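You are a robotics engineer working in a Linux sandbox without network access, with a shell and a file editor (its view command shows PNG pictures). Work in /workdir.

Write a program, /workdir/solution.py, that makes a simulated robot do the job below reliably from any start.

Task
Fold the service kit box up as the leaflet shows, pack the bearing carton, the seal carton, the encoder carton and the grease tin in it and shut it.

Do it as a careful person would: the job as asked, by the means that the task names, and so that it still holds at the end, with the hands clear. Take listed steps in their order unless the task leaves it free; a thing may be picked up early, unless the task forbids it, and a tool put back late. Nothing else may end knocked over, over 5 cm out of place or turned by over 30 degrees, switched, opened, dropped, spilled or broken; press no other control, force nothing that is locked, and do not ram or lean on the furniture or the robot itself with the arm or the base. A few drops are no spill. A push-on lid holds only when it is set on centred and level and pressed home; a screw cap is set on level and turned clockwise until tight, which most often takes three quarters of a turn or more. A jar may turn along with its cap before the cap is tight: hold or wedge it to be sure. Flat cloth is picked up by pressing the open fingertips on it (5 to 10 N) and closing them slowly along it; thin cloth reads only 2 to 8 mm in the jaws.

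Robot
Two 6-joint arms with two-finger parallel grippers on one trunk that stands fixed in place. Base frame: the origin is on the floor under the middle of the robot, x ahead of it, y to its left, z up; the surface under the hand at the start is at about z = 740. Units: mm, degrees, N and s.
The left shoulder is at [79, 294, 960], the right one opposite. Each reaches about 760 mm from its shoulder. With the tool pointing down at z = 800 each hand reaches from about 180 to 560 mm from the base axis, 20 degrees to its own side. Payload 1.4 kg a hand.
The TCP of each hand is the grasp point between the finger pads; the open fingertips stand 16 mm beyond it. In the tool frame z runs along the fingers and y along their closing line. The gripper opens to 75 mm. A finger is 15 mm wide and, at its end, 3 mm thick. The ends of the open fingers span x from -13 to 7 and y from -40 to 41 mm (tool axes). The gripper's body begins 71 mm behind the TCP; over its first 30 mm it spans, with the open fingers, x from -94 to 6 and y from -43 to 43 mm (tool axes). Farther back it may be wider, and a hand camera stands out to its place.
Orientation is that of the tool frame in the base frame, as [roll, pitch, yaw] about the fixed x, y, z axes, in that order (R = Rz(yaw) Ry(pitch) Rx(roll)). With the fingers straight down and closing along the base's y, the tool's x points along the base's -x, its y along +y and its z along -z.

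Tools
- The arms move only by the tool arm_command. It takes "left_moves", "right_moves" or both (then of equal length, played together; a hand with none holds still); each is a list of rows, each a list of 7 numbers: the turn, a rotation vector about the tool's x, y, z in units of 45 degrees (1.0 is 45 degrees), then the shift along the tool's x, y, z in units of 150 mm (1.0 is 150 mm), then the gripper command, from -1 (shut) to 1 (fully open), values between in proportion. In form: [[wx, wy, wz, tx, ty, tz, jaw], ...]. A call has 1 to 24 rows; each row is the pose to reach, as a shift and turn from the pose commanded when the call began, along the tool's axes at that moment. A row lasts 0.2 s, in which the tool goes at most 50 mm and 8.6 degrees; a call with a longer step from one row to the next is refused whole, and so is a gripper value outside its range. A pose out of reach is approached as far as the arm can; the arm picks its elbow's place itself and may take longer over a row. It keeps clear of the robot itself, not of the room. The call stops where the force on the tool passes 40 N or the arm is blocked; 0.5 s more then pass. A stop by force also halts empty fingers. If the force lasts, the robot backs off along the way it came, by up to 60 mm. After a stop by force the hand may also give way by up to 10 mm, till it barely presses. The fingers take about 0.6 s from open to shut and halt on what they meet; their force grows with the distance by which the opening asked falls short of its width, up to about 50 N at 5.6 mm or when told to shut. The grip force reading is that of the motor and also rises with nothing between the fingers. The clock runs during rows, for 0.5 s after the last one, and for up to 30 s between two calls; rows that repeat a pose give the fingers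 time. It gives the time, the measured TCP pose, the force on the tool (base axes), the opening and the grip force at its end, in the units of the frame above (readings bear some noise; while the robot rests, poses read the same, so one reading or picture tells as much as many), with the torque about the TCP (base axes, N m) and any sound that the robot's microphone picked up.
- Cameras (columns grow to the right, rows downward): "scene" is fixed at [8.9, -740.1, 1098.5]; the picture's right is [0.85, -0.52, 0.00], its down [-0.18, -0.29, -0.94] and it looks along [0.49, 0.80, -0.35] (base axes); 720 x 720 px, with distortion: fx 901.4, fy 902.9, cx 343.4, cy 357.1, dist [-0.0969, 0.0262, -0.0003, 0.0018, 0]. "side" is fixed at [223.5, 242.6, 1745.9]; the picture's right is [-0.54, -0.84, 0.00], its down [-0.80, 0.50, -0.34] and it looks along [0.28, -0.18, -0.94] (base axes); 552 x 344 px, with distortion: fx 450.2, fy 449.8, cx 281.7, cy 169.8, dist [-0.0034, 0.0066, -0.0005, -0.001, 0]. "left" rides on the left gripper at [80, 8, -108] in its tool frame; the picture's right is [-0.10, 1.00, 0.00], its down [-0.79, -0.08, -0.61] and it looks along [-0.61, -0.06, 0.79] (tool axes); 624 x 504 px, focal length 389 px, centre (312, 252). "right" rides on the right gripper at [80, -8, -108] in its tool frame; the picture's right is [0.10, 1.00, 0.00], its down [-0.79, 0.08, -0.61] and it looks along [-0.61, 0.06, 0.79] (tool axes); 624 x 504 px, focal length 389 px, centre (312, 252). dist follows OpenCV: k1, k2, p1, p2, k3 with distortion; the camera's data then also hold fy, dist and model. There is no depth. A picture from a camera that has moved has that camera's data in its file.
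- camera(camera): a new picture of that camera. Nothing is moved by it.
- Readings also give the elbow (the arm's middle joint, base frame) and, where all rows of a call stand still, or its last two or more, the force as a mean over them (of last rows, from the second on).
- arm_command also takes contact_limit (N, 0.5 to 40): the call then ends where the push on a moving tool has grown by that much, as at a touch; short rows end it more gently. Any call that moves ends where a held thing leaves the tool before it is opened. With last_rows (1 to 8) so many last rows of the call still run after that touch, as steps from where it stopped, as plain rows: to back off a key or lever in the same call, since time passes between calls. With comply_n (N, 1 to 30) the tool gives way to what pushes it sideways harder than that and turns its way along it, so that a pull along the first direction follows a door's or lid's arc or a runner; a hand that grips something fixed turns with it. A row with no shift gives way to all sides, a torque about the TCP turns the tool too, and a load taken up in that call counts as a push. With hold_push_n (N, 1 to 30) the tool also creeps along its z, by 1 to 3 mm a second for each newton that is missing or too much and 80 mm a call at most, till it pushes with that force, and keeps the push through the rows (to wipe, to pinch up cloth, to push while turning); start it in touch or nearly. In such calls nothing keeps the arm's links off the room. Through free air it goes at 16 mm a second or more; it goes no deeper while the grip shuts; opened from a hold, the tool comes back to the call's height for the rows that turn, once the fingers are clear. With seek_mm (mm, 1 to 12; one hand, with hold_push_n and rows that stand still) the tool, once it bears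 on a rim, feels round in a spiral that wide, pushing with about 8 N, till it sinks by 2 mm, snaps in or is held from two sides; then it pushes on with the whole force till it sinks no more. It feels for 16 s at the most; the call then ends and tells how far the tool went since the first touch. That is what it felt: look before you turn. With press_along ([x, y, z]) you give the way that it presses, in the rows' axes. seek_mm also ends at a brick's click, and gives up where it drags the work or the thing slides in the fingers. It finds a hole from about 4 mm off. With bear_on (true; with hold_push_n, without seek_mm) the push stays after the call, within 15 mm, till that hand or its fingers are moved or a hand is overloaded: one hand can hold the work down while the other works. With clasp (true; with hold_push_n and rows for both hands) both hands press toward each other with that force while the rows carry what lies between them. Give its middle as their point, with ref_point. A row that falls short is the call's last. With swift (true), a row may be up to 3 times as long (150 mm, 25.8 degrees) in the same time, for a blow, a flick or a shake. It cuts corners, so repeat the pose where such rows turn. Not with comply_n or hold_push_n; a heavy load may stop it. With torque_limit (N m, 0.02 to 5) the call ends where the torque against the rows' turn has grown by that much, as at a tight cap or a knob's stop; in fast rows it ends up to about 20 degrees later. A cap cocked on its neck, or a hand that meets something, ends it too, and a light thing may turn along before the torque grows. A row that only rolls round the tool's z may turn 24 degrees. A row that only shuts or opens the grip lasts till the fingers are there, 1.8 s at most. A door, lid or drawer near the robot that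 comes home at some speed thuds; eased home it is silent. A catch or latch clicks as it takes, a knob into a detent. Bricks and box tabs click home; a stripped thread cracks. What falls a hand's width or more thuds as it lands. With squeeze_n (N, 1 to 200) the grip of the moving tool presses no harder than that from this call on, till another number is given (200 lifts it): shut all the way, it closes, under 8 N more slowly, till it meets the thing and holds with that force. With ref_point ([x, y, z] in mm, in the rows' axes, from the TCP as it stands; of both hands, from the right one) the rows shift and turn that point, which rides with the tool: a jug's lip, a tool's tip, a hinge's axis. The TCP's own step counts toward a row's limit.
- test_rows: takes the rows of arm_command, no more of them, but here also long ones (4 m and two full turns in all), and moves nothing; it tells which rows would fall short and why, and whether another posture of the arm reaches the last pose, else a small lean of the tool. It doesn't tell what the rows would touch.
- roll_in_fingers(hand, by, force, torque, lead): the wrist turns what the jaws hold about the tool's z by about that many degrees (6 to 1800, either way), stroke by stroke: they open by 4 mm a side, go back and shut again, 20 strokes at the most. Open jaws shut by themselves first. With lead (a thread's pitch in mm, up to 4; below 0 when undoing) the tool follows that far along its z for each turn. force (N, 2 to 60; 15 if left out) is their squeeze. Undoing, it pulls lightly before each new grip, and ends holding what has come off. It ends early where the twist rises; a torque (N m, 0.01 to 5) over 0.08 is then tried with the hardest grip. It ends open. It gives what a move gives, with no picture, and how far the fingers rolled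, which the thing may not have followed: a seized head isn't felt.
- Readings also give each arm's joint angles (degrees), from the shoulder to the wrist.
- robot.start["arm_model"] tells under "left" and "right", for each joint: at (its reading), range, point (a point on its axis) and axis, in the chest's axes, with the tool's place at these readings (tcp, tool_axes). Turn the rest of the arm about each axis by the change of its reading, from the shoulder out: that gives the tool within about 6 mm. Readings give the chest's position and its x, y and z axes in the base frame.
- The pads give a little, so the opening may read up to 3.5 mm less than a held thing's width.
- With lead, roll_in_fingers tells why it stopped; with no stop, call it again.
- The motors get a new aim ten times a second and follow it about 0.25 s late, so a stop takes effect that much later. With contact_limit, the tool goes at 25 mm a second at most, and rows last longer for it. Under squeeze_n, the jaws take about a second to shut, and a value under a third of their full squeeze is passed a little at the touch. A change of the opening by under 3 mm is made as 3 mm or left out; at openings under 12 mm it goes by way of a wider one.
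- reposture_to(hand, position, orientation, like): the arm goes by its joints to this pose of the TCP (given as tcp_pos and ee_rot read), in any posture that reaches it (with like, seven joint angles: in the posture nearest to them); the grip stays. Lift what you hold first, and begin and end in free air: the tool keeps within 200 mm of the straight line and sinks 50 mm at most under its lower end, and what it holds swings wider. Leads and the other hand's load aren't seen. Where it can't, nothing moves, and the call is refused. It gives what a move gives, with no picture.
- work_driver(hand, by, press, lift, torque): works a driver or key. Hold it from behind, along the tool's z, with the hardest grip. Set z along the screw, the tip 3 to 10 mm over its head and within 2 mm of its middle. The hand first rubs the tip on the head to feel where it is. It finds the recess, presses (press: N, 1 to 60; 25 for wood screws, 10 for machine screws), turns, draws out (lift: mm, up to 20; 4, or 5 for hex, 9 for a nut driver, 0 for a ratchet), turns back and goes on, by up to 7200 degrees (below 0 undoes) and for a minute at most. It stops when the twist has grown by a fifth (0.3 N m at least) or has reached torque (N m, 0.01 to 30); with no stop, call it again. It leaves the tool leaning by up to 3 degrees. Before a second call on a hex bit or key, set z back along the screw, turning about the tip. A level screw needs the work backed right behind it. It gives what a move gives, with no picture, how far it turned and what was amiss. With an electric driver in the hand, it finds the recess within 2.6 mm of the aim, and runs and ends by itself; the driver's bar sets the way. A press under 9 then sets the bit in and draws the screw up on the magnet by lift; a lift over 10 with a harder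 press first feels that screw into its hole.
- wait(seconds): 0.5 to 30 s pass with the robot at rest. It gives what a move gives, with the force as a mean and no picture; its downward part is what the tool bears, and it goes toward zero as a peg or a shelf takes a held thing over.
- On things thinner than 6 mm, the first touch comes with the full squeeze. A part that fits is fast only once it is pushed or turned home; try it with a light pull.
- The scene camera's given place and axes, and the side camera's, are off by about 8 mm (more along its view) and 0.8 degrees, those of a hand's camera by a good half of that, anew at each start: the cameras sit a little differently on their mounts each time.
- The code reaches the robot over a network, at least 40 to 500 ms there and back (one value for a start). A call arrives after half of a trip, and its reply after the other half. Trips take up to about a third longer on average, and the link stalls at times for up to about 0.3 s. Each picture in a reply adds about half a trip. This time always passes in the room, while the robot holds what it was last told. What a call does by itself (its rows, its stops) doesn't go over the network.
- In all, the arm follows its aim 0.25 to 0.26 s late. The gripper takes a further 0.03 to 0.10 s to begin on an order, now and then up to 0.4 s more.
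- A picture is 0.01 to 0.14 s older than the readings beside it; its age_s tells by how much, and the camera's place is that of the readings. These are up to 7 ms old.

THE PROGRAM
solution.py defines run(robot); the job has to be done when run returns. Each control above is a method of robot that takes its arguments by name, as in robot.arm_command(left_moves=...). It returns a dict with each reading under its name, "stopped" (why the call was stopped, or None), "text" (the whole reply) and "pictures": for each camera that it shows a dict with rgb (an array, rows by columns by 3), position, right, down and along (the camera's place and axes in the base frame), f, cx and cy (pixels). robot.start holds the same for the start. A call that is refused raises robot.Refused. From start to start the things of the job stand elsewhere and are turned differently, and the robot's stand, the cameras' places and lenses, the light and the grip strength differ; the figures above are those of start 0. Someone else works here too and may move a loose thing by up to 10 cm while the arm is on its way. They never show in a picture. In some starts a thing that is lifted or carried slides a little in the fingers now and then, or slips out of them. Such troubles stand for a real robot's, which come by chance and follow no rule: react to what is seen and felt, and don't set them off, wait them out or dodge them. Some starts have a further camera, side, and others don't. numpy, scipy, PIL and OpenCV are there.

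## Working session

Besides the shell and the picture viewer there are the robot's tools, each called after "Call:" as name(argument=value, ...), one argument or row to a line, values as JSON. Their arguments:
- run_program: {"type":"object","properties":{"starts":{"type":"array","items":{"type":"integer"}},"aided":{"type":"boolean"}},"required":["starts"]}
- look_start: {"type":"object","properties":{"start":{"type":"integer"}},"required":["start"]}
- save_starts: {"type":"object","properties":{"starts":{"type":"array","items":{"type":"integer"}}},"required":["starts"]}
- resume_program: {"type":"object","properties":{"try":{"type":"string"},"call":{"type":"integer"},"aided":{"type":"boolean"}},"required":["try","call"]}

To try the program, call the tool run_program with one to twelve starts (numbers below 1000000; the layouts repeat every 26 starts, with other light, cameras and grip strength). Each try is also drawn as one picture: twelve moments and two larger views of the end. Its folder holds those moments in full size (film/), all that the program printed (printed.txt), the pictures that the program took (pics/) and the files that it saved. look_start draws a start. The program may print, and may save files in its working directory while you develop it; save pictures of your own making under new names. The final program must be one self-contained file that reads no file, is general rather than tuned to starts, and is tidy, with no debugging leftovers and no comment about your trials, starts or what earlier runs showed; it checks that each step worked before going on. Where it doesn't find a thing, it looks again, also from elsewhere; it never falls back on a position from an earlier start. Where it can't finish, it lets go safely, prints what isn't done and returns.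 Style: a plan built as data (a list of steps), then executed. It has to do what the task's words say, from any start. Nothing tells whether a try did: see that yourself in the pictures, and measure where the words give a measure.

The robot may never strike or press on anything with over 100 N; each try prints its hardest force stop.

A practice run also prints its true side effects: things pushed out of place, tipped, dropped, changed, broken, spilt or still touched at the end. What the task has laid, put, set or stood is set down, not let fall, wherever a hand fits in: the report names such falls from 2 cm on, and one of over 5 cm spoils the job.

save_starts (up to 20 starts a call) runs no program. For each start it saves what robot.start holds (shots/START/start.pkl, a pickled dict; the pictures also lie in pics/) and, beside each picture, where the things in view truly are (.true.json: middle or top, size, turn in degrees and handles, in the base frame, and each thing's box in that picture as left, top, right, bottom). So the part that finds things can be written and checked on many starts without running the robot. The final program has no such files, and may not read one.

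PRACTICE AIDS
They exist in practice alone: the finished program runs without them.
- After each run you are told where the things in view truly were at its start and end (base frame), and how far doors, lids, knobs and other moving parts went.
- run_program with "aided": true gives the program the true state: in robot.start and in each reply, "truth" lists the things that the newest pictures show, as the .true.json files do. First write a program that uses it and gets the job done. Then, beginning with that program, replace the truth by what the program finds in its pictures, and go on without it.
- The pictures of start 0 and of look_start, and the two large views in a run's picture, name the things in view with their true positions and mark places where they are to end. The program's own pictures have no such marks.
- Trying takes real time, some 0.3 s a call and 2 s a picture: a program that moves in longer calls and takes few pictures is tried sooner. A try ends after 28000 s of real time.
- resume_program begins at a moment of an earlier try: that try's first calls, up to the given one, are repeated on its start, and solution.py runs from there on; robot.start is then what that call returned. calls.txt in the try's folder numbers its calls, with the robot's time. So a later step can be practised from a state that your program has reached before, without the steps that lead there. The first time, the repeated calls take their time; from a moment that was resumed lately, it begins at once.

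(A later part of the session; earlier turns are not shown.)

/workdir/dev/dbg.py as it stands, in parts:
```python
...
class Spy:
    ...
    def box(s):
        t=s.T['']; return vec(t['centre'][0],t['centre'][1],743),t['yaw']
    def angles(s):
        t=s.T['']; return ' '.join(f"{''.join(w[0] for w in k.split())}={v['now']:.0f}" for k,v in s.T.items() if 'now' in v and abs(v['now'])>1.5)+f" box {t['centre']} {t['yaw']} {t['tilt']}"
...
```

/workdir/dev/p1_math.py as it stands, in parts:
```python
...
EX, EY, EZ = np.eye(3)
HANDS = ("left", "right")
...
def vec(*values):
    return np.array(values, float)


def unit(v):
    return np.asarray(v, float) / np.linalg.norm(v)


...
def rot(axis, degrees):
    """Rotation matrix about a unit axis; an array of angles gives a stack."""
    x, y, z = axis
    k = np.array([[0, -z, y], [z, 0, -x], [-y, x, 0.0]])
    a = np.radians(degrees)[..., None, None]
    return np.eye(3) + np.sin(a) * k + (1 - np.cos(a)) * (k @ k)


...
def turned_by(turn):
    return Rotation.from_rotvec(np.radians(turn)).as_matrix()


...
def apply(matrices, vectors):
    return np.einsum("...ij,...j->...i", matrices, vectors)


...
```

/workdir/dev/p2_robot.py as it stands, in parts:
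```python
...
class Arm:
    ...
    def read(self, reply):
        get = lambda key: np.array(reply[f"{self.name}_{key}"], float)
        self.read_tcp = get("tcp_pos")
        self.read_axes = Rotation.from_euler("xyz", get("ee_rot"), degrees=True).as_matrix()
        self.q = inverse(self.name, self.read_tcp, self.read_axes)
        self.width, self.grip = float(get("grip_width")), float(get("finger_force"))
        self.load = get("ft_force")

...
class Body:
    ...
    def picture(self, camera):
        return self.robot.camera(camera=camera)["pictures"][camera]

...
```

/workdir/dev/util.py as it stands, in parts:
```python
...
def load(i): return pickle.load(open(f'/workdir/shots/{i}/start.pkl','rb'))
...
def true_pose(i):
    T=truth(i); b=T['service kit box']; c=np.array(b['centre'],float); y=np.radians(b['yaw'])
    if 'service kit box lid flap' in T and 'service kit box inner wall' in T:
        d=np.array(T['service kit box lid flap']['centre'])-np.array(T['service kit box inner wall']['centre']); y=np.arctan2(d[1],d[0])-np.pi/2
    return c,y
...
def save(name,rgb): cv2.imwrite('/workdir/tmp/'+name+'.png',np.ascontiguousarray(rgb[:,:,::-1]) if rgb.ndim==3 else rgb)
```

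Call:
run_program(
  starts=[17],
  aided=true,
)

```text
start 17: the program ran to its end; ended at 240 s after 150 calls; force stops 1, the hardest at 40 N; side effects: none; picture: runs/021_start17/film.png
truly, at the start (base frame, mm): service kit box middle [391.0, -77.0, 741.0], turned 0.0 degrees; bearing carton middle [302.0, -438.0, 748.0], turned 109.0 degrees; service kit box inside top [391.0, -75.0, 743.0], turned 0.0 degrees; seal carton middle [438.0, -441.0, 748.0], turned -105.0 degrees; encoder carton middle [551.0, 367.0, 749.0], turned 67.0 degrees; grease tin middle [265.0, 311.0, 749.0], turned 45.0 degrees; service kit box left back ear middle [273.0, 31.0, 741.0], turned to 0.0 degrees (shut 90.0, open 0.0); service kit box left lid wing middle [284.0, 138.0, 741.0], turned to 0.0 degrees (shut 90.0, open 0.0); service kit box back wall middle [391.0, 31.0, 741.0], turned to -0.0 degrees (shut 90.0, open 0.0); service kit box left side middle [272.0, -76.0, 741.0], turned to 0.0 degrees (shut 90.0, open 0.0); service kit box lid middle [391.0, 134.0, 741.0], turned to 0.0 degrees (shut 90.0, open 0.0); service kit box left front ear middle [272.0, -184.0, 741.0], turned to -0.0 degrees (shut 90.0, open 0.0); service kit box front wall middle [390.0, -185.0, 741.0], turned to -0.0 degrees (shut 90.0, open 0.0); service kit box wall top middle [390.0, -215.0, 741.0], turned to -0.0 degrees (shut 90.0, open 0.0); service kit box inner wall middle [390.0, -244.0, 741.0], turned to -0.0 degrees (shut 90.0, open 0.0); service kit box lid flap middle [391.0, 233.0, 741.0], turned to 0.0 degrees (shut 90.0, open 0.0)
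truly, at the end (base frame, mm): service kit box middle [390.0, -68.0, 741.0], turned 0.0 degrees; bearing carton middle [302.0, -438.0, 748.0], turned 109.0 degrees; service kit box inside top [390.0, -66.0, 743.0], turned 0.0 degrees; seal carton middle [438.0, -441.0, 748.0], turned -105.0 degrees; encoder carton middle [551.0, 367.0, 749.0], turned 67.0 degrees; grease tin middle [265.0, 311.0, 749.0], turned 45.0 degrees; service kit box right side middle [508.0, -68.0, 742.0], turned to 0.1 degrees (shut 90.0, open 0.0); service kit box right front ear middle [508.0, -175.0, 742.0], turned to 0.9 degrees (shut 90.0, open 0.0); service kit box right back ear middle [508.0, 40.0, 742.0], turned to 1.1 degrees (shut 90.0, open 0.0); box leaflet middle [694.0, -101.0, 873.0], turned -71.0 degrees; service kit box front wall middle [390.0, -176.0, 742.0], turned to 0.0 degrees (shut 90.0, open 0.0); service kit box back wall middle [390.0, 41.0, 742.0], turned to 0.0 degrees (shut 90.0, open 0.0); service kit box wall top middle [390.0, -206.0, 742.0], turned to -0.0 degrees (shut 90.0, open 0.0); service kit box inner wall middle [390.0, -235.0, 742.0], turned to -0.0 degrees (shut 90.0, open 0.0); service kit box lid flap middle [390.0, 242.0, 741.0], turned to 0.0 degrees (shut 90.0, open 0.0); service kit box left side middle [293.0, -68.0, 768.0], turned to 79.0 degrees (shut 90.0, open 0.0)
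truly, parts that move: service kit box left back ear turns from 90 (shut) to 0 (open) degrees: 0 at the start, -4.7 to 0 on the way, -0.7 at the end; service kit box left lid wing turns from 90 (shut) to 0 (open) degrees: 0 at the start, 0 to 0.1 on the way, 0.1 at the end; service kit box back wall turns from 90 (shut) to 0 (open) degrees: -0 at the start, -0 to 1.1 on the way, 0 at the end; service kit box left side turns from 90 (shut) to 0 (open) degrees: 0 at the start, 0 to 137.1 on the way, 79 at the end; service kit box lid turns from 90 (shut) to 0 (open) degrees: 0 at the start, 0 to 0 on the way, -0 at the end; service kit box left front ear turns from 90 (shut) to 0 (open) degrees: -0 at the start, -4.8 to -0 on the way, -0.7 at the end; service kit box front wall turns from 90 (shut) to 0 (open) degrees: -0 at the start, -0 to 0.2 on the way, 0 at the end; service kit box wall top turns from 90 (shut) to 0 (open) degrees: -0 at the start, -0 to -0 on the way, -0 at the end
```

```bash
cd /workdir; cut -c1-100 runs/021*/trace.txt
```

```text
6 N o-3 z-3 ph-1 w56.0 S9 F[-1, 0, 20] A0 [389.0, -77.0, 741.0] 0.0
7 S o-2 z-3 ph-1 w55.0 S15 F[0, 0, 20] A1 [389.0, -77.0, 741.0] 0.0
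8   roll o-0 z-1 ph15 w50.9 S9 F[-1, 3, 14] A17 [389.0, -77.0, 741.0] 0.0
9   roll o2 z2 ph31 w48.3 S16 F[-4, 1, 17] A32 [389.0, -77.0, 741.0] 0.0
10   roll o1 z4 ph46 w48.3 S16 F[-2, 2, 16] A48 [389.0, -77.0, 741.0] 0.0
13 free ls=19 box [389.0, -77.0, 741.0] 0.0 0
19 N o-14 z-3 ph2 w61.8 S9 F[-2, -1, 20] A20 [389.0, -76.0, 741.0] -1.0
20 S o-10 z-2 ph2 w57.3 S13 F[-1, 1, 20] A21 [390.0, -76.0, 741.0] -1.0
21   roll o-4 z-1 ph16 w49.9 S8 F[-4, 3, 16] A35 [390.0, -76.0, 741.0] -1.0
22   roll o-3 z1 ph32 w47.4 S16 F[-6, 0, 17] A51 [390.0, -76.0, 741.0] -1.0
23   roll o-3 z4 ph47 w46.1 S15 F[-2, 3, 16] A66 [390.0, -76.0, 741.0] -1.0
24   close o-1 z18 ph47 w30.1 S15 F[5, 5, 21] A76 [390.0, -76.0, 741.0] 0.0
25   close o-3 z26 ph48 w20.8 S26 F[3, 4, 28] A87 [390.0, -77.0, 741.0] 0.0
26   close o-4 z26 ph48 w19.8 S22 F[0, 3, 31] A89 [390.0, -77.0, 741.0] -1.0
29 free ls=46 box [391.0, -78.0, 741.0] -1.0 0
35 N o-27 z-3 ph-1 w34.9 S3 F[1, -2, 14] A80 [391.0, -77.0, 741.0] -1.0
36 S o-25 z-3 ph-1 w26.9 S15 F[4, 0, 17] A88 [391.0, -77.0, 741.0] -1.0
37   roll o-24 z-0 ph14 w20.8 S6 F[-1, 2, 17] A105 [391.0, -77.0, 741.0] -1.0
38   roll o-17 z1 ph31 w12.2 S4 F[-3, 1, 16] A121 [391.0, -77.0, 741.0] -1.0
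39   roll o-18 z3 ph47 w11.2 S0 F[-3, 2, 15] A133 [391.0, -78.0, 741.0] -1.0
42 free ls=69 box [391.0, -78.0, 741.0] -1.0 0
48 N o-46 z-3 ph0 w48.0 S8 F[-2, -1, 20] A90 [390.0, -77.0, 741.0] -1.0
49 S o-45 z-3 ph0 w46.7 S15 F[1, 1, 19] A91 [390.0, -77.0, 741.0] -1.0
50   roll o-45 z-1 ph14 w37.4 S6 F[-3, 0, 17] A130 [390.0, -77.0, 741.0] -1.0
51   roll o-32 z2 ph32 w20.2 S3 F[-4, 1, 14] A135 [391.0, -77.0, 741.0] -1.0
52   roll o-31 z4 ph48 w17.6 S0 F[-5, 1, 14] A137 [391.0, -77.0, 741.0] -1.0
55 free ls=77 box [391.0, -77.0, 741.0] -1.0 0
60 N o-39 z-3 ph1 w41.9 S7 F[-2, -2, 20] A91 [389.0, -77.0, 741.0] -1.0
61 S o-39 z-3 ph1 w41.6 S15 F[-2, -1, 21] A94 [389.0, -77.0, 741.0] -1.0
62   roll o-34 z-0 ph15 w27.2 S3 F[-4, 0, 17] A134 [389.0, -77.0, 741.0] -1.0
63   roll o-26 z2 ph32 w17.6 S4 F[-2, 1, 16] A135 [389.0, -77.0, 741.0] -1.0
64   roll o-27 z3 ph47 w17.0 S0 F[-4, 2, 15] A136 [389.0, -77.0, 741.0] -1.0
67 free ls=79 box [389.0, -77.0, 741.0] -1.0 0
72 N o-43 z-3 ph0 w47.0 S6 F[0, -1, 18] A90 [387.0, -76.0, 741.0] -1.0
73 S o-41 z-3 ph0 w44.5 S15 F[0, -1, 19] A93 [387.0, -76.0, 741.0] -1.0
74   roll o-42 z-0 ph14 w34.6 S6 F[2, 2, 18] A135 [387.0, -76.0, 741.0] -1.0
75   roll o-30 z2 ph31 w19.8 S4 F[-2, 2, 14] A135 [387.0, -76.0, 741.0] -1.0
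76   roll o-27 z3 ph48 w17.0 S1 F[-4, 2, 15] A137 [387.0, -76.0, 741.0] -1.0
79 free ls=80 box [387.0, -76.0, 741.0] -1.0 0
79 CHECKPOINT 79
84 N o10 z-3 ph-1 w18.6 S4 F[-4, -1, 18] A-0 [389.0, -77.0, 741.0] -1.0
85 S o15 z-3 ph-1 w10.9 S3 F[0, 0, 18] A-0 [389.0, -77.0, 741.0] -1.0
86   roll o11 z-5 ph14 w9.9 S0 F[0, -1, 20] A0 [389.0, -77.0, 741.0] -1.0
87   roll o11 z-6 ph30 w9.6 S0 F[-1, -3, 21] A0 [389.0, -77.0, 741.0] -1.0
88    ! stopped in row 5 (right hand): the arm was blocked (hand on something outside); the commande
88   roll o20 z1 ph49 w10.6 S0 F[1, 0, 0] A1 [393.0, -76.0, 745.0] -2.0
91 free ls=80 box [390.0, -76.0, 741.0] -1.0 0
96    ! stopped in row 6 (right hand): the force on the tool passed its limit at 40 N (the readings 
96 N o2 z1 ph-2 w25.6 S0 F[4, 2, 1] A0 [394.0, -75.0, 741.0] 0.0
97 S o8 z-0 ph-2 w13.4 S0 F[-8, -2, 1] A0 [394.0, -75.0, 741.0] 0.0
98   roll o5 z-5 ph15 w9.9 S0 F[0, -2, 20] A0 [394.0, -75.0, 742.0] 0.0
99   roll o6 z-6 ph30 w9.6 S0 F[-2, -2, 23] A0 [394.0, -75.0, 742.0] 0.0
100    ! stopped in row 5 (right hand): the arm was blocked (hand on something outside); the command
100   roll o18 z4 ph50 w10.2 S0 F[2, 0, 0] A0 [394.0, -75.0, 741.0] 0.0
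103 free ls=79 box [392.0, -74.0, 741.0] -1.0 0
108 N o3 z-3 ph-2 w12.2 S3 F[-5, -2, 20] A0 [392.0, -74.0, 742.0] 0.0
109 S o5 z-3 ph-2 w9.0 S2 F[-1, 0, 21] A0 [392.0, -74.0, 742.0] 0.0
110   roll o-0 z-7 ph14 w8.0 S0 F[1, -2, 24] A0 [392.0, -74.0, 742.0] 0.0
111   roll o1 z-9 ph29 w7.7 S0 F[-2, -2, 23] A0 [392.0, -74.0, 742.0] 0.0
112    ! stopped in row 5 (right hand): the arm was blocked (hand on something outside); the command
112   roll o10 z1 ph48 w8.6 S0 F[1, 0, -1] A0 [393.0, -74.0, 741.0] 0.0
115 free ls=79 box [393.0, -73.0, 741.0] 0.0 0
120 N o7 z-3 ph-2 w9.3 S2 F[1, 0, 20] A0 [393.0, -73.0, 742.0] 0.0
121 S o7 z-3 ph-2 w9.3 S2 F[0, 1, 20] A0 [393.0, -73.0, 742.0] 0.0
122   roll o2 z-7 ph13 w8.3 S0 F[2, -2, 24] A0 [393.0, -73.0, 741.0] 0.0
123   roll o3 z-9 ph30 w8.0 S0 F[-2, -2, 22] A0 [393.0, -73.0, 741.0] 0.0
124    ! stopped in row 5 (right hand): the arm was blocked (hand on something outside); the command
124   roll o13 z1 ph49 w9.0 S0 F[2, 1, 0] A1 [396.0, -72.0, 744.0] -1.0
127 free ls=79 box [393.0, -72.0, 741.0] 0.0 0
132 N o-5 z-3 ph-2 w30.4 S5 F[-4, -2, 21] A-0 [394.0, -72.0, 741.0] 0.0
133 S o2 z-2 ph-2 w15.7 S7 F[-1, 0, 23] A0 [394.0, -72.0, 742.0] 0.0
134   roll o-1 z-7 ph14 w9.6 S0 F[2, -2, 22] A0 [394.0, -72.0, 742.0] 0.0
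135    ! stopped in row 5 (right hand): the arm was blocked (hand on something outside); the command
135   roll o12 z0 ph33 w10.2 S0 F[2, 0, 0] A0 [396.0, -72.0, 741.0] 1.0
138 free ls=79 box [389.0, -69.0, 741.0] 0.0 0
143 N o6 z-3 ph-1 w10.2 S3 F[-1, 0, 19] A0 [390.0, -69.0, 742.0] 0.0
144 S o6 z-3 ph-2 w10.2 S2 F[0, 0, 21] A0 [390.0, -69.0, 742.0] 0.0
145   roll o1 z-7 ph14 w9.0 S0 F[1, -1, 22] A0 [390.0, -69.0, 741.0] 0.0
146   roll o1 z-8 ph30 w8.6 S0 F[0, -3, 21] A0 [390.0, -69.0, 741.0] 0.0
147    ! stopped in row 5 (right hand): the arm was blocked (hand on something outside); the command
147   roll o10 z1 ph49 w9.6 S0 F[0, 0, 1] A0 [390.0, -69.0, 741.0] 0.0
150 free ls=79 box [390.0, -68.0, 741.0] 0.0 0
150 CHECKPOINT 150
```

```bash
cd /workdir; python3 - <<E
import sys; sys.path.insert(0,'dev')
from util import *
ims=[]
for i in (1,4,9,13,20,23):
    s=load(i)
    for c in('left','right'): ims.append(cv2.resize(s['pictures'][c]['rgb'],(416,336),interpolation=cv2.INTER_AREA))
save('s',np.vstack([np.hstack(ims[k:k+4]) for k in(0,4,8)]))
import pickle
L=pickle.load(open('runs/021_start17/log.pkl','rb'))
print([l for l in L[87][2]['text'].split('\n') if l.startswith('stopped')])
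print({k:v for k,v in load(1)['pictures']['left'].items() if k!='rgb'})
E
```

```text
['stopped in row 5 (right hand): the arm was blocked (hand on something outside); the commanded pose is now the measured one']
{'position': array([ 277.8,  490.6, 1058.9]), 'right': array([0.0943, 0.9954, 0.0151]), 'down': array([ 0.7858, -0.0837,  0.6128]), 'along': array([ 0.6112, -0.0459, -0.7901]), 'f': 389.1, 'cx': 312.0, 'cy': 252.0, 'age_s': 0.028}
```

View /workdir/tmp/s.png

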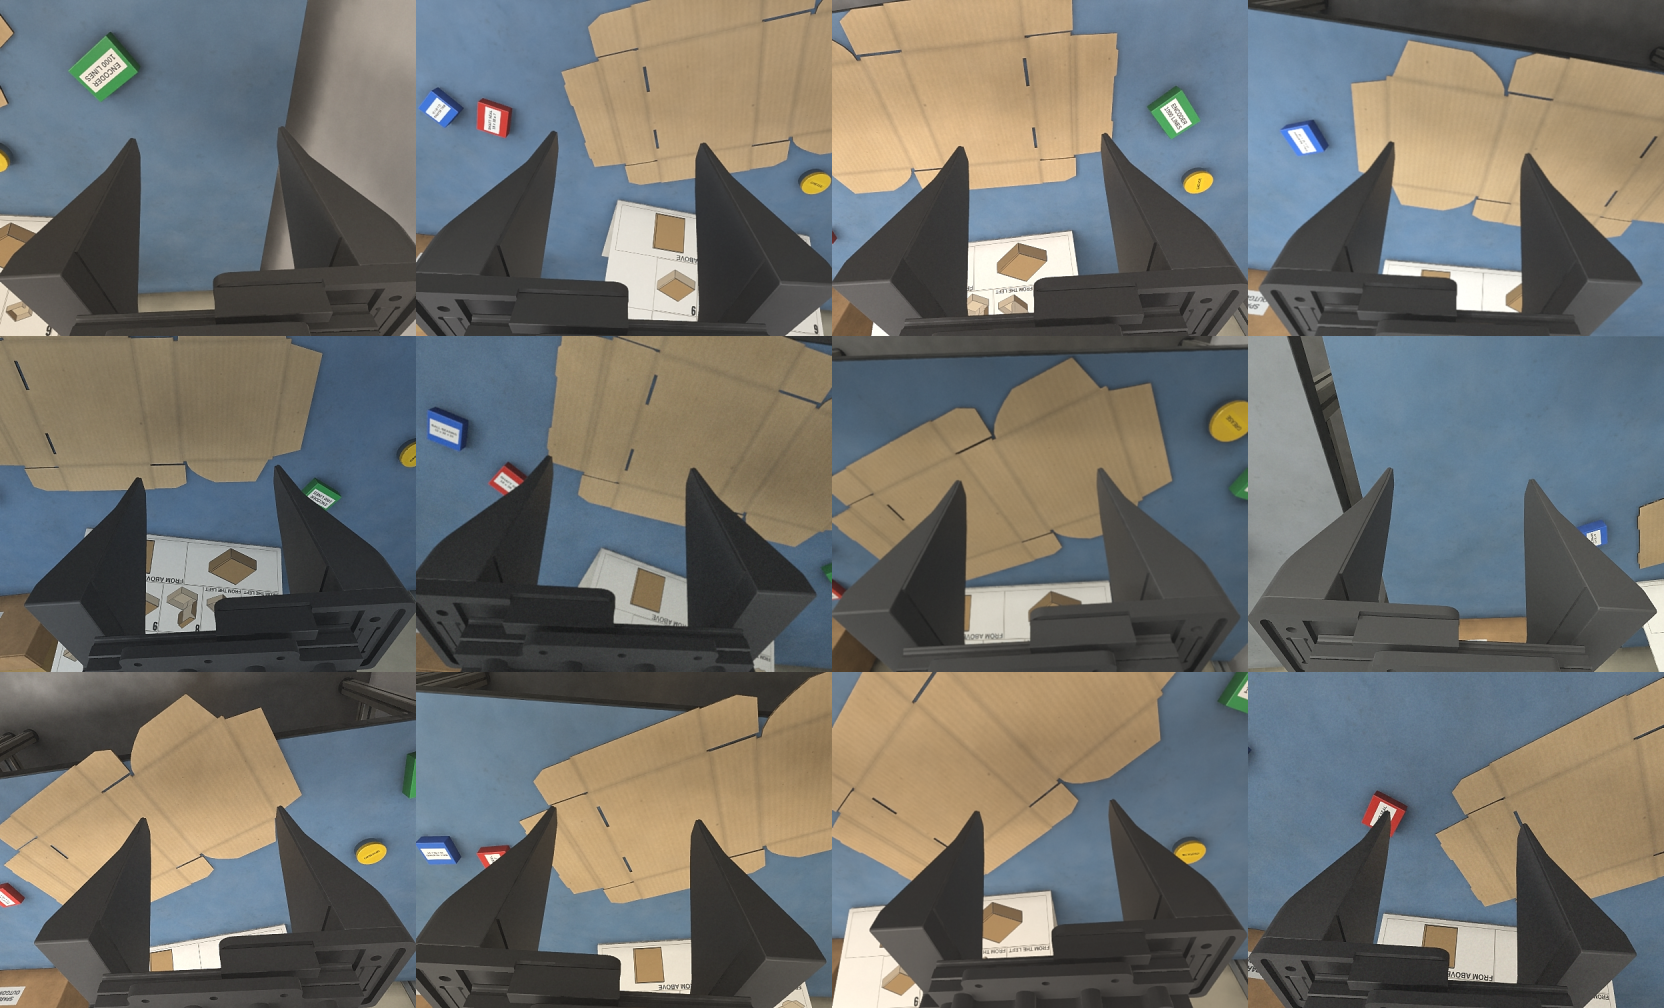

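```bash
cd /workdir; cat > dev/p3_box.py <<'E'


# ---------------------------------------------------------- the box's shape
# Box frame: origin in the middle of the floor, u across, v toward the lid.

TABLE, CARD = 740.0, 3.0
HALF_U, HALF_V, WALL = 91.5, 81.6, 53.0
EAR_V, ROLL_V, LID_V, FLAP_V, WING_U = 78.2, 141.5, 134.6, 287.4, 87.0


@dataclass
class Panel:
    parent: str
    pivot: np.ndarray
    axis: np.ndarray
    outline: np.ndarray


def make_panels():
    def panel(parent, pivot, axis, outline):
        points = np.array([(*p, 0) for p in outline], float)
        if np.cross(points, np.roll(points, -1, 0))[:, 2].sum() < 0:
            points = points[::-1]
        return Panel(parent, vec(*pivot, 0), np.asarray(axis, float), points)

    def both_halves(half):
        return half + [(-u, v) for u, v in reversed(half)]

    panels = {
        "floor": panel("", (0, 0), EX, both_halves([(HALF_U, -HALF_V), (HALF_U, HALF_V)])),
        "front": panel("floor", (0, -HALF_V), -EX, both_halves([(HALF_U, -HALF_V), (HALF_U, -LID_V)])),
        "top": panel("front", (0, -LID_V), -EX, both_halves([(89, -LID_V), (89, -ROLL_V)])),
        "inner": panel("top", (0, -ROLL_V), -EX, both_halves(
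            [(89, -ROLL_V), (89, -192), (68, -192), (66, -195), (36, -195), (34, -192)])),
        "back": panel("floor", (0, HALF_V), EX, both_halves([(HALF_U, HALF_V), (HALF_U, LID_V)])),
        "lid": panel("back", (0, LID_V), EX, both_halves([(WING_U, LID_V), (WING_U, FLAP_V)])),
        "flap": panel("lid", (0, FLAP_V), EX, both_halves([(80, FLAP_V), (71, 331.8)])),
    }
    ear = [(94, EAR_V), (142, EAR_V), (140, 128), (126, 139), (95, 139)]
    wing = [(WING_U, 143), (104, 152), (119, 169), (128, 192), (129, 267), (WING_U, 283.5)]
    for s, mark in ((1, "+"), (-1, "-")):
        side = [(HALF_U, -EAR_V), (HALF_U + WALL, -EAR_V), (HALF_U + WALL, EAR_V), (HALF_U, EAR_V)]
        panels["side" + mark] = panel("floor", (s * HALF_U, 0), -s * EY, [(s * u, v) for u, v in side])
        panels["wing" + mark] = panel("lid", (s * WING_U, 0), -s * EY, [(s * u, v) for u, v in wing])
        for t, end in ((-1, "front"), (1, "back")):
            panels[f"{end} ear{mark}"] = panel("side" + mark, (0, t * EAR_V), t * EX, [(s * u, t * v) for u, v in ear])
    return panels


PANELS = make_panels()


@dataclass
class Box:
    """Where the box lies and how far each crease is folded."""
    centre: np.ndarray
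    yaw: float
    angles: dict = field(default_factory=lambda: dict.fromkeys(PANELS, 0.0))

    @property
    def axes(self):
        return rot(EZ, self.yaw)

    def at(self, u, v, height=0.0):
        """A place given from the floor's upper face."""
        return vec(*self.centre, TABLE + CARD) + self.axes @ vec(u, v, height)

    def folded(self, angles):
        return replace(self, angles={**self.angles, **angles})

    def frames(self):
        out = {"": (self.axes, vec(*self.centre, TABLE + CARD / 2))}
        for name, p in PANELS.items():
            (r, t), own = out[p.parent], rot(p.axis, self.angles[name])
            out[name] = r @ own, t + r @ (p.pivot - own @ p.pivot)
        return out

    def on(self, name, u, v, height=0.0):
        """Where a point of the flat blank has gone with its panel."""
        r, t = self.frames()[name]
        return r @ vec(u, v, height) + t

    def slabs(self):
        """Both faces of each panel, as corner lists."""
        frames = self.frames()
        return {n: np.array([(p.outline + k * CARD / 2 * EZ) @ frames[n][0].T + frames[n][1] for k in (1, -1)])
                for n, p in PANELS.items()}
E
cat > dev/p4_see.py <<'E'


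# ------------------------------------------------------------------ vision

@dataclass
class Camera:
    position: np.ndarray
    axes: np.ndarray  # columns: right, down, along
    focal: np.ndarray
    centre: np.ndarray
    distortion: np.ndarray

    @classmethod
    def of(cls, picture):
        u, _, v = np.linalg.svd(np.column_stack([picture[k] for k in ("right", "down", "along")]))
        return cls(np.array(picture["position"], float), u @ v, vec(picture["f"], picture.get("fy", picture["f"])),
                   vec(picture["cx"], picture["cy"]), np.array(picture.get("dist", np.zeros(5)), float))

    def moved(self, change):
        """Shifted and turned along its own axes."""
        return replace(self, position=self.position + self.axes @ change[:3], axes=self.axes @ turned_by(change[3:]))

    def depth(self, points):
        return (points - self.position) @ self.axes[:, 2]

    def project(self, points):
        p = (points - self.position) @ self.axes
        return p[..., :2] / np.maximum(p[..., 2:], 10.0) * self.focal + self.centre

    def on_level(self, pixels, z):
        rays = np.concatenate([(pixels - self.centre) / self.focal, np.ones_like(pixels[..., :1])], -1) @ self.axes.T
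        return self.position + rays * ((z - self.position[2]) / np.minimum(rays[..., 2:], -1e-3))


class View:
    """A picture freed of distortion, with what its colours tell."""

    def __init__(self, name, picture):
        self.name, self.camera = name, Camera.of(picture)
        rgb, c = np.ascontiguousarray(picture["rgb"]), self.camera
        if c.distortion.any():
            rgb = cv2.undistort(rgb, np.array([[c.focal[0], 0, c.centre[0]], [0, c.focal[1], c.centre[1]], [0, 0, 1]]), c.distortion)
        self.rgb = cv2.GaussianBlur(rgb.astype(np.float32), (0, 0), 0.7)
        r, g, b = self.rgb.transpose(2, 0, 1)
        self.light = (r + g + b) / 3
        self.warmth = (r - b) / (r + g + b + 30)
        self.size = vec(rgb.shape[1], rgb.shape[0])

    def sample(self, image, pixels):
        flat = pixels.reshape(1, -1, 2).astype(np.float32)
        out = np.concatenate([cv2.remap(image, flat[:, k:k + 30000], None, cv2.INTER_LINEAR)[0]
                              for k in range(0, flat.shape[1], 30000)])
        return out.reshape(pixels.shape[:-1] + image.shape[2:])

    def shows(self, pixels, margin=3):
        return ((pixels > margin) & (pixels < self.size - 1 - margin)).all(-1)


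def edge_samples(spacing=5.0):
    """Points along the panels' edges: panel index, place, direction."""
    rows = []
    for k, p in enumerate(PANELS.values()):
        for a, b in zip(p.outline, np.roll(p.outline, -1, 0)):
            count = int(np.linalg.norm(b - a) / spacing)
            rows += [(k, a + (b - a) * (i + 0.5) / count, unit(b - a)) for i in range(count)]
    return [np.array(column) for column in zip(*rows)]


EDGE_PANEL, EDGE_PLACE, EDGE_ALONG = edge_samples()


def placed(box, panels, places):
    frames = box.frames()
    r, t = (np.array([frames[n][k] for n in PANELS]) for k in (0, 1))
    return apply(r[panels], places) + t[panels]


def silhouette(box, camera, size, scale=1.0):
    mask = np.zeros((int(size[1] * scale), int(size[0] * scale)), np.uint8)
    for slab in box.slabs().values():
        if camera.depth(slab).max() > 20:
            for face in camera.project(slab):
                corners = np.clip(((face + 0.5) * scale - 0.5) * 8, -1e5, 1e5)
                cv2.fillPoly(mask, [corners.round().astype(np.int32)], 1, shift=3)
    return mask


def match_outline(view, camera, box, reach):
    """Pair points of the model's outline with the nearest step from card to table colour."""
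    out = np.cross(EDGE_ALONG, EZ)
    faces = [EDGE_PLACE + k * CARD / 2 * EZ for k in (1, -1)]
    upper, lower, ahead, beyond = (placed(box, EDGE_PANEL, p) for p in (*faces, faces[0] + EDGE_ALONG, faces[0] + out))
    pixel = camera.project(upper)
    along = camera.project(ahead) - pixel
    normal = along[:, ::-1] * (1, -1) / np.maximum(np.linalg.norm(along, axis=1, keepdims=True), 1e-6)
    normal *= np.sign(((camera.project(beyond) - pixel) * normal).sum(1))[:, None]
    low = ((camera.project(lower) - pixel) * normal).sum(1) > 0
    places = np.where(low[:, None], faces[1], faces[0])
    pixel = np.where(low[:, None], camera.project(lower), pixel)
    mask = silhouette(box, camera, view.size).astype(np.float32)
    keep = view.shows(pixel) & (camera.depth(upper) > 40)
    for distance in (2.5, 5):
        keep &= view.sample(mask, pixel + distance * normal) < 0.3
    steps = np.arange(-reach - 3, reach + 3.1, 0.5)
    lines = pixel[:, None] + steps[:, None] * normal[:, None]
    warmth = view.sample(view.warmth, lines)
    inside, outside = warmth[:, :-12], warmth[:, 12:]
    drop = (warmth[:, 4:-8] - warmth[:, 8:-4]) * (inside > 0.04) * (outside < -0.08) * view.shows(lines[:, 6:-6])
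    best = (drop * (1 - 0.5 * np.abs(steps[6:-6]) / reach)).argmax(1)
    rows = np.arange(len(best))
    keep &= drop[rows, best] > 0.06
    near = np.clip(best[:, None] + np.arange(-3, 4), 0, drop.shape[1] - 1)
    weight = np.maximum(drop[rows[:, None], near], 1e-6) ** 2
    found = pixel + normal * ((steps[6:-6][near] * weight).sum(1) / weight.sum(1))[:, None]
    return EDGE_PANEL[keep], places[keep], found[keep], normal[keep]
E
cat > dev/vis.py <<'E'
import sys; sys.path.insert(0,'/workdir/dev')
for f in ('p1_math','p2_robot','p3_box','p4_see'): exec(open(f'/workdir/dev/{f}.py').read())
from util import *
np.set_printoptions(precision=1,suppress=True,linewidth=170)
def pnp(view,box,cam=None,sched=(45,30,20,12,8,5,3,3)):
    c0=cam or view.camera; x=np.zeros(6); sig=vec(15,15,15,5,5,5)
    for reach in sched:
        k,pl,found,nrm=match_outline(view,c0.moved(x),box,reach)
        if len(k)<15: return None
        P=placed(box,k,pl); f=lambda x:((c0.moved(x).project(P)-found)*nrm).sum(1)
        for _ in range(3):
            r=f(x); J=np.array([(f(x+e*1e-3)-r)/1e-3 for e in np.eye(6)]).T
            s=max(0.7,reach/4); w=1/(1+(r/s)**2)/s**2/3
            H=J.T@(J*w[:,None])+np.diag(1/sig**2); x=x-np.linalg.solve(H,J.T@(w*r)+x/sig**2)
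    return c0.moved(x),x,np.sqrt(np.diag(np.linalg.inv(H))),len(k),np.median(np.abs(f(x)))
def overlay(view,cam,box):
    im=view.rgb.astype(np.uint8).copy()
    for s in box.slabs().values():
        if cam.depth(s).min()>20: cv2.polylines(im,[(cam.project(s[0])*8).astype(np.int32)],True,(255,0,255),1,cv2.LINE_AA,3)
    return im
E
cat > /tmp/t.py <<'E'
exec(open('/workdir/dev/vis.py').read())
acc=0;cnt=0; U,V=np.meshgrid(np.arange(0,160,0.25),np.arange(-210,345,0.25),indexing='ij')
for i in range(26):
    s=load(i); c,y=true_pose(i); box=Box(c[:2],np.degrees(y))
    for h in HANDS:
        v=View(h,s['pictures'][h]); r=pnp(v,box)
        if r is None: continue
        cam,x,sd,n,res=r
        if n>70 and res<0.8 and sd[3:].max()<0.8:
            print(i,h,x,sd,n,round(res,2))
            for sg in(1,-1):
                P=box.at(0,0)+np.stack([U*sg,V,0*U],-1)@box.axes.T; px=cam.project(P); im=v.sample(v.rgb,px); wa=v.sample(v.warmth,px)
                ok=v.shows(px)&(cv2.blur((np.abs(wa)>0.08).astype(np.float32),(41,41))>0.7)
                acc=acc+im*ok[...,None]; cnt=cnt+ok
im=(acc/np.maximum(cnt,1)[...,None]); im=np.clip((im-40)*1.5,0,255).astype(np.uint8)
for p in PANELS.values():
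    cv2.polylines(im,[np.c_[(p.outline[:,1]+210)*4,p.outline[:,0]*4].round().astype(np.int32)],True,(255,0,255),1)
for v in range(-200,345,20): cv2.putText(im,str(v),((v+210)*4-10,12),0,0.4,(0,0,0)); im[14:22,(v+210)*4]=0
save('s',np.vstack([im[:,:1110],im[:,1110:]]))
E
python3 /tmp/t.py
```

```text
0 left [17.2  4.9  0.   3.2 -0.9 -3. ] [1.5 2.8 1.3 0.4 0.2 0.1] 146 0.55
0 right [ 8.  -4.3 10.8  0.2 -2.6 -0.5] [1.6 2.8 0.8 0.4 0.3 0.1] 141 0.2
1 right [-5.3 -6.8 10.7  0.1 -2.2 -1. ] [2.8 4.4 1.  0.5 0.3 0.1] 144 0.31
2 left [ -1.3 -16.5   2.6  -3.6  -1.4  -3.2] [1.2 1.4 0.5 0.2 0.1 0.1] 239 0.41
2 right [ 1.2  5.8 -5.9 -0.1  0.8  0.4] [1.7 1.7 0.9 0.2 0.2 0.1] 186 0.41
3 left [ 4.7 -6.6  9.3 -4.3 -4.3  2.2] [1.7 1.9 1.3 0.2 0.2 0.1] 207 0.52
3 right [-9.9  3.6 -9.3  2.1  1.  -4.4] [2.5 4.  1.5 0.6 0.3 0.2] 117 0.17
4 left [ 6.6 -1.6  1.   0.8 -0.9  1.8] [1.3 1.6 0.7 0.2 0.2 0.1] 142 0.31
4 right [-16.3   5.4   4.2   1.8   0.4  -2.6] [1.  1.9 0.5 0.3 0.1 0.1] 160 0.6
6 left [-1.4  8.6  3.2  2.6  1.1  1.3] [1.7 3.3 0.6 0.5 0.2 0.2] 129 0.12
6 right [-12.6  10.7   1.8   2.4   0.4  -0.9] [1.6 3.  1.2 0.3 0.2 0.1] 193 0.53
7 left [ -2.2 -10.7  -3.3  -1.1  -0.8   1.1] [1.8 4.1 1.3 0.5 0.2 0.1] 144 0.29
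7 right [ 3.1 -0.7 -1.9  1.2 -1.3  2.2] [1.8 1.4 0.5 0.2 0.2 0.1] 202 0.27
8 left [ 8.3 -3.2 10.8 -0.4  1.1 -1.4] [2.  3.2 1.  0.5 0.3 0.1] 111 0.36
8 right [ 6.5 -5.9  1.1  0.5 -0.7  1.7] [2.1 4.6 1.2 0.6 0.3 0.1] 148 0.24
9 left [13.3  2.2  1.9 -0.7 -2.7  3.5] [2.  3.8 0.9 0.5 0.2 0.1] 154 0.43
10 right [-10.6   7.9  -5.8   0.6  -1.4   0.7] [1.8 1.3 0.4 0.2 0.2 0.1] 209 0.46
11 left [16.6  5.5 15.4  2.4 -3.3  1.1] [0.8 2.  0.3 0.3 0.1 0.1] 176 0.51
11 right [ 8.  -7.   7.6 -0.9  0.   1.6] [1.3 1.2 0.7 0.1 0.1 0.1] 207 0.33
12 left [ 2.3  1.   5.2  3.3 -0.7 -1.8] [1.9 2.9 0.8 0.5 0.3 0.1] 124 0.5
12 right [-1.9 -8.2  4.4 -3.1  3.1 -0.8] [1.4 1.5 0.6 0.2 0.2 0.1] 109 0.49
13 left [ 7.7 -9.2  5.5 -1.2  0.4 -4.6] [0.8 1.3 0.4 0.2 0.1 0.1] 225 0.38
14 left [-0.6 -9.1  3.1 -3.8 -0.3 -1.2] [1.3 2.1 1.2 0.2 0.1 0.1] 204 0.44
14 right [ 5.8 -4.7  6.9 -1.1  0.   0.5] [1.1 1.1 0.4 0.1 0.1 0.1] 184 0.4
15 left [15.7  1.9 18.7  0.  -1.9  0.9] [1.2 1.7 0.7 0.2 0.1 0.1] 167 0.39
15 right [ 1.9 -6.1  1.7 -2.1 -0.6 -3.1] [1.1 1.1 0.7 0.1 0.1 0.1] 146 0.22
16 left [14.9 -4.7  5.4 -0.1  0.6  0.5] [1.  2.  0.6 0.2 0.1 0.1] 218 0.56
16 right [ 2.2  8.2  2.1  1.7 -2.2 -4.2] [1.5 1.1 0.4 0.2 0.2 0.1] 168 0.26
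17 left [14.2 -2.8  8.8 -0.6  0.6  3.8] [1.  1.5 0.4 0.2 0.1 0.1] 206 0.5
17 right [ 8.1 -1.3  2.6 -1.8  0.1  1.7] [1.4 1.3 0.5 0.2 0.2 0.1] 200 0.42
18 left [ 6.9 -3.   4.6 -0.7 -2.6  1.5] [2.3 4.1 2.1 0.6 0.3 0.1] 96 0.31
18 right [ 0.2 11.5  5.4  3.5 -2.5  2.1] [1.  1.6 0.4 0.2 0.1 0.1] 126 0.29
19 left [11.   3.1 12.2  1.7 -1.   1.7] [1.  1.7 0.3 0.3 0.1 0.1] 164 0.36
19 right [  2.7 -18.3  -4.4  -4.2   1.   -2.2] [1.3 3.2 1.1 0.4 0.2 0.1] 127 0.24
20 left [ 2.9 -6.9 -2.1 -0.4 -2.4  1.2] [1.8 2.4 1.  0.3 0.2 0.1] 159 0.22
20 right [ 4.1 -5.1  5.1 -1.1 -1.6  0.8] [1.8 1.4 0.7 0.2 0.2 0.1] 150 0.33
21 right [ 7.5 -5.4 -3.1 -2.5  0.7  0.8] [1.6 1.5 0.8 0.2 0.2 0.1] 208 0.29
22 left [13.   1.4  8.3  2.   0.8  1.1] [2.7 3.2 1.1 0.5 0.3 0.1] 113 0.4
23 left [ 0.3 -9.6 -5.8 -3.  -0.8 -0.8] [1.7 1.9 0.7 0.3 0.2 0.1] 129 0.2
23 right [-9.  -0.8  2.7  2.8 -0.7 -4. ] [2.6 4.4 3.6 0.6 0.3 0.2] 127 0.21
24 left [-1.  -0.4  1.6  1.2  1.4  2.6] [1.2 3.5 0.9 0.5 0.2 0.1] 165 0.4
24 right [-4.7 -6.1 11.  -1.5  1.8 -1. ] [1.3 1.3 0.5 0.2 0.1 0.1] 258 0.44
```

View /workdir/tmp/s.png

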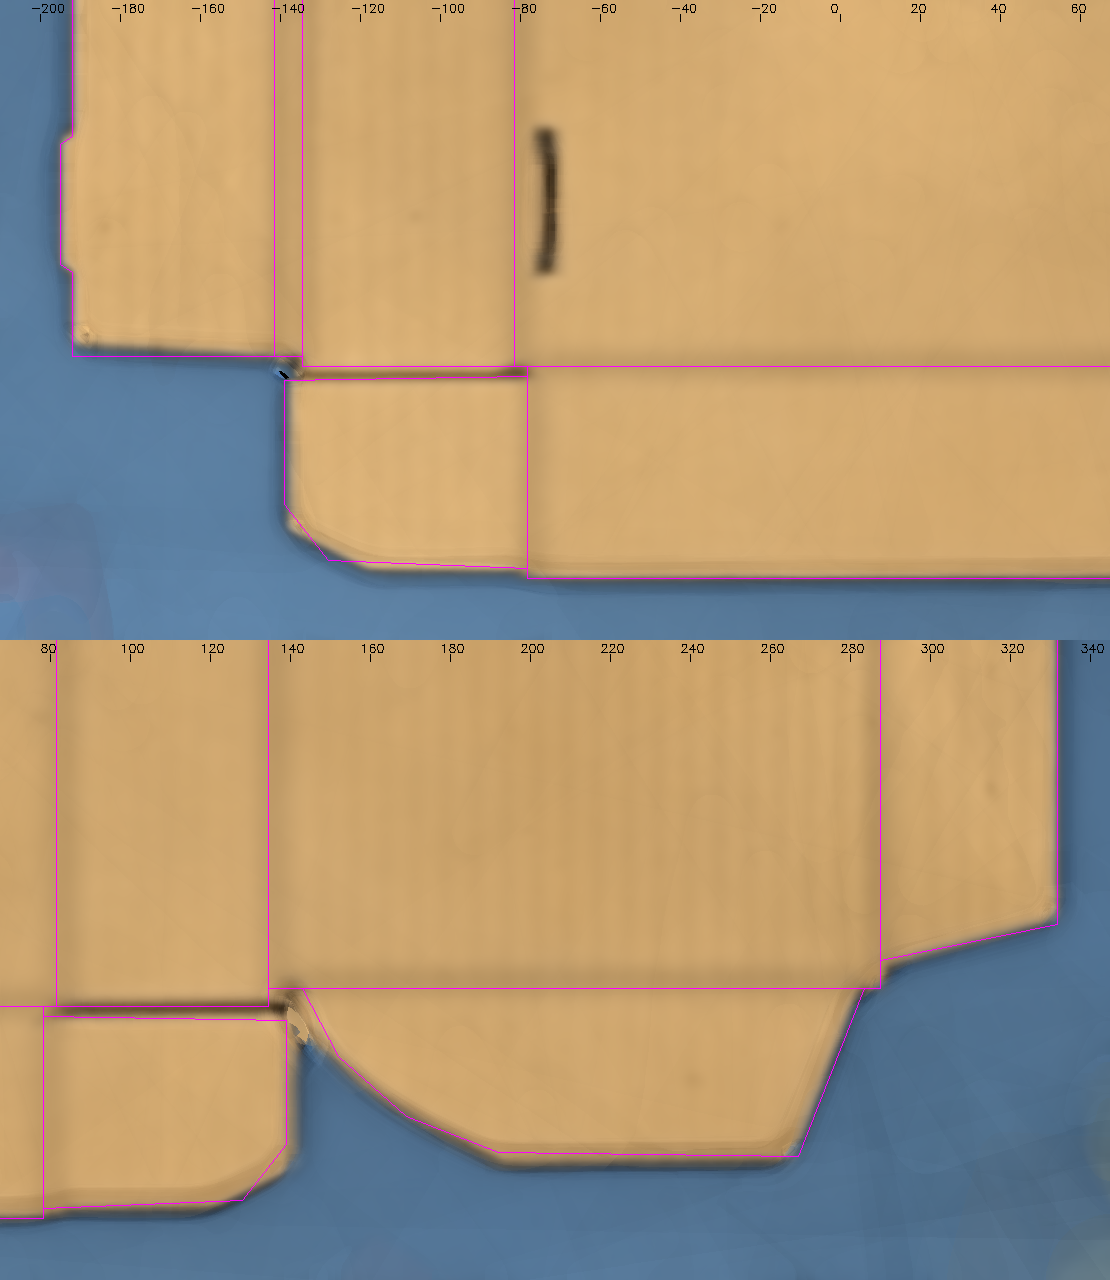

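```bash
cd /workdir; python3 - <<'E'
s=open('dev/p3_box.py').read()
s=s.replace("[(94, EAR_V), (142, EAR_V), (140, 128), (126, 139), (95, 139)]","[(94, EAR_V), (143, EAR_V), (143, 119), (133, 139), (94, 139)]")
s=s.replace("[(WING_U, 143), (104, 152), (119, 169), (128, 192), (129, 267), (WING_U, 283.5)]","[(WING_U, 139), (102, 149), (118, 168), (130, 192), (130, 265), (WING_U, 283)]")
s=s.replace("[(80, FLAP_V), (71, 331.8)]","[(82, FLAP_V), (70, 331.8)]").replace("(89, -192), (68","(86.5, -192), (68")
open('dev/p3_box.py','w').write(s)
E
cat > /tmp/t.py <<'E'
exec(open('/workdir/dev/vis.py').read())
pts={}; names=list(PANELS); R=[]
for i in range(26):
    s=load(i); c,y=true_pose(i); box=Box(c[:2],np.degrees(y))
    for h in HANDS:
        v=View(h,s['pictures'][h]); r=pnp(v,box)
        if r is None: continue
        cam,x,sd,n,res=r
        if n>70 and res<0.8 and sd[3:].max()<0.8:
            R.append(res); k,pl,found,nrm=match_outline(v,cam,box,6)
            for kk,p,f,nn in zip(k,pl,found,nrm):
                w=(cam.on_level(f,741.5+p[2])-box.at(0,0))@box.axes; nm=names[kk].rstrip('+-'); o=PANELS[names[kk]].outline
                e=np.argmin([abs(np.cross(unit(b-a),p-a)[2])+max(0,-(p-a)@unit(b-a))+max(0,(p-b)@unit(b-a)) for a,b in zip(o,np.roll(o,-1,0))]); a,b=o[e],o[(e+1)%len(o)]
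                d=(w-p)@np.cross(unit(b-a),EZ); A,B=[(abs(z[0]),abs(z[1]) if 'ear' in nm or nm=='side' else z[1]) for z in(a,b)]; t=(p-a)@(b-a)/((b-a)@(b-a))
                if A>B: A,B,t=B,A,1-t
                pts.setdefault((nm.split()[-1],tuple(map(float,A)),tuple(map(float,B))),[]).append((t,d,p[2]))
print(np.mean(R))
for k,v in sorted(pts.items()):
    v=np.array(v)
    if len(v)>15: print(k,len(v),np.array([np.median(v[(v[:,0]>=a)&(v[:,0]<a+.34),1]) if ((v[:,0]>=a)&(v[:,0]<a+.34)).any() else np.nan for a in(0,.33,.66)]),'top/bottom',np.array([np.median(v[v[:,2]*s>0,1]) if (v[:,2]*s>0).any() else np.nan for s in(1,-1)]))
E
python3 /tmp/t.py
```

```text
0.23107104866587325
('ear', (94.0, 139.0), (133.0, 139.0)) 679 [-0.4 -0.  -0. ] top/bottom [-0.3  0.6]
('ear', (133.0, 139.0), (143.0, 119.0)) 367 [-0.6 -0.5 -0.5] top/bottom [-0.6 -0.3]
('ear', (143.0, 78.2), (143.0, 119.0)) 726 [-0.3 -0.4 -0.4] top/bottom [-0.4 -0.3]
('flap', (70.0, 331.8), (70.0, 331.8)) 517 [0.  0.1 0.1] top/bottom [0.1 nan]
('flap', (70.0, 331.8), (82.0, 287.4)) 337 [-0.2 -0.2 -0.2] top/bottom [-0.3 -0.1]
('inner', (34.0, -192.0), (34.0, -192.0)) 342 [0.2 0.1 0.2] top/bottom [0.2 0.1]
('inner', (36.0, -195.0), (66.0, -195.0)) 313 [0.1 0.1 0.1] top/bottom [0.1 0. ]
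('inner', (68.0, -192.0), (86.5, -192.0)) 135 [0.2 0.2 0.2] top/bottom [0.2 0.2]
('inner', (86.5, -192.0), (89.0, -141.5)) 514 [-0.2 -0.1 -0.1] top/bottom [-0.1 -0.2]
('lid', (87.0, 134.6), (87.0, 287.4)) 41 [-0.2  nan  0. ] top/bottom [-0.1  0.4]
('lid', (87.0, 287.4), (87.0, 287.4)) 39 [0.4 nan 1.6] top/bottom [0.8 nan]
('side', (144.5, 78.2), (144.5, 78.2)) 1628 [ 0.  0. -0.] top/bottom [-0.  0.]
('top', (89.0, -141.5), (89.0, -134.6)) 17 [ nan -0.1  nan] top/bottom [-0.1  0.5]
('wing', (87.0, 139.0), (102.0, 149.0)) 64 [-1.3  0.3  0.8] top/bottom [0.9 0.2]
('wing', (87.0, 283.0), (130.0, 265.0)) 351 [-1.1 -0.5 -0.3] top/bottom [-0.8 -0.1]
('wing', (102.0, 149.0), (118.0, 168.0)) 211 [1.4 1.6 0.9] top/bottom [1.4 0.7]
('wing', (118.0, 168.0), (130.0, 192.0)) 240 [0.9 1.  1. ] top/bottom [1.2 0.4]
('wing', (130.0, 192.0), (130.0, 265.0)) 578 [0.8 0.7 0.6] top/bottom [0.8 0.7]
```

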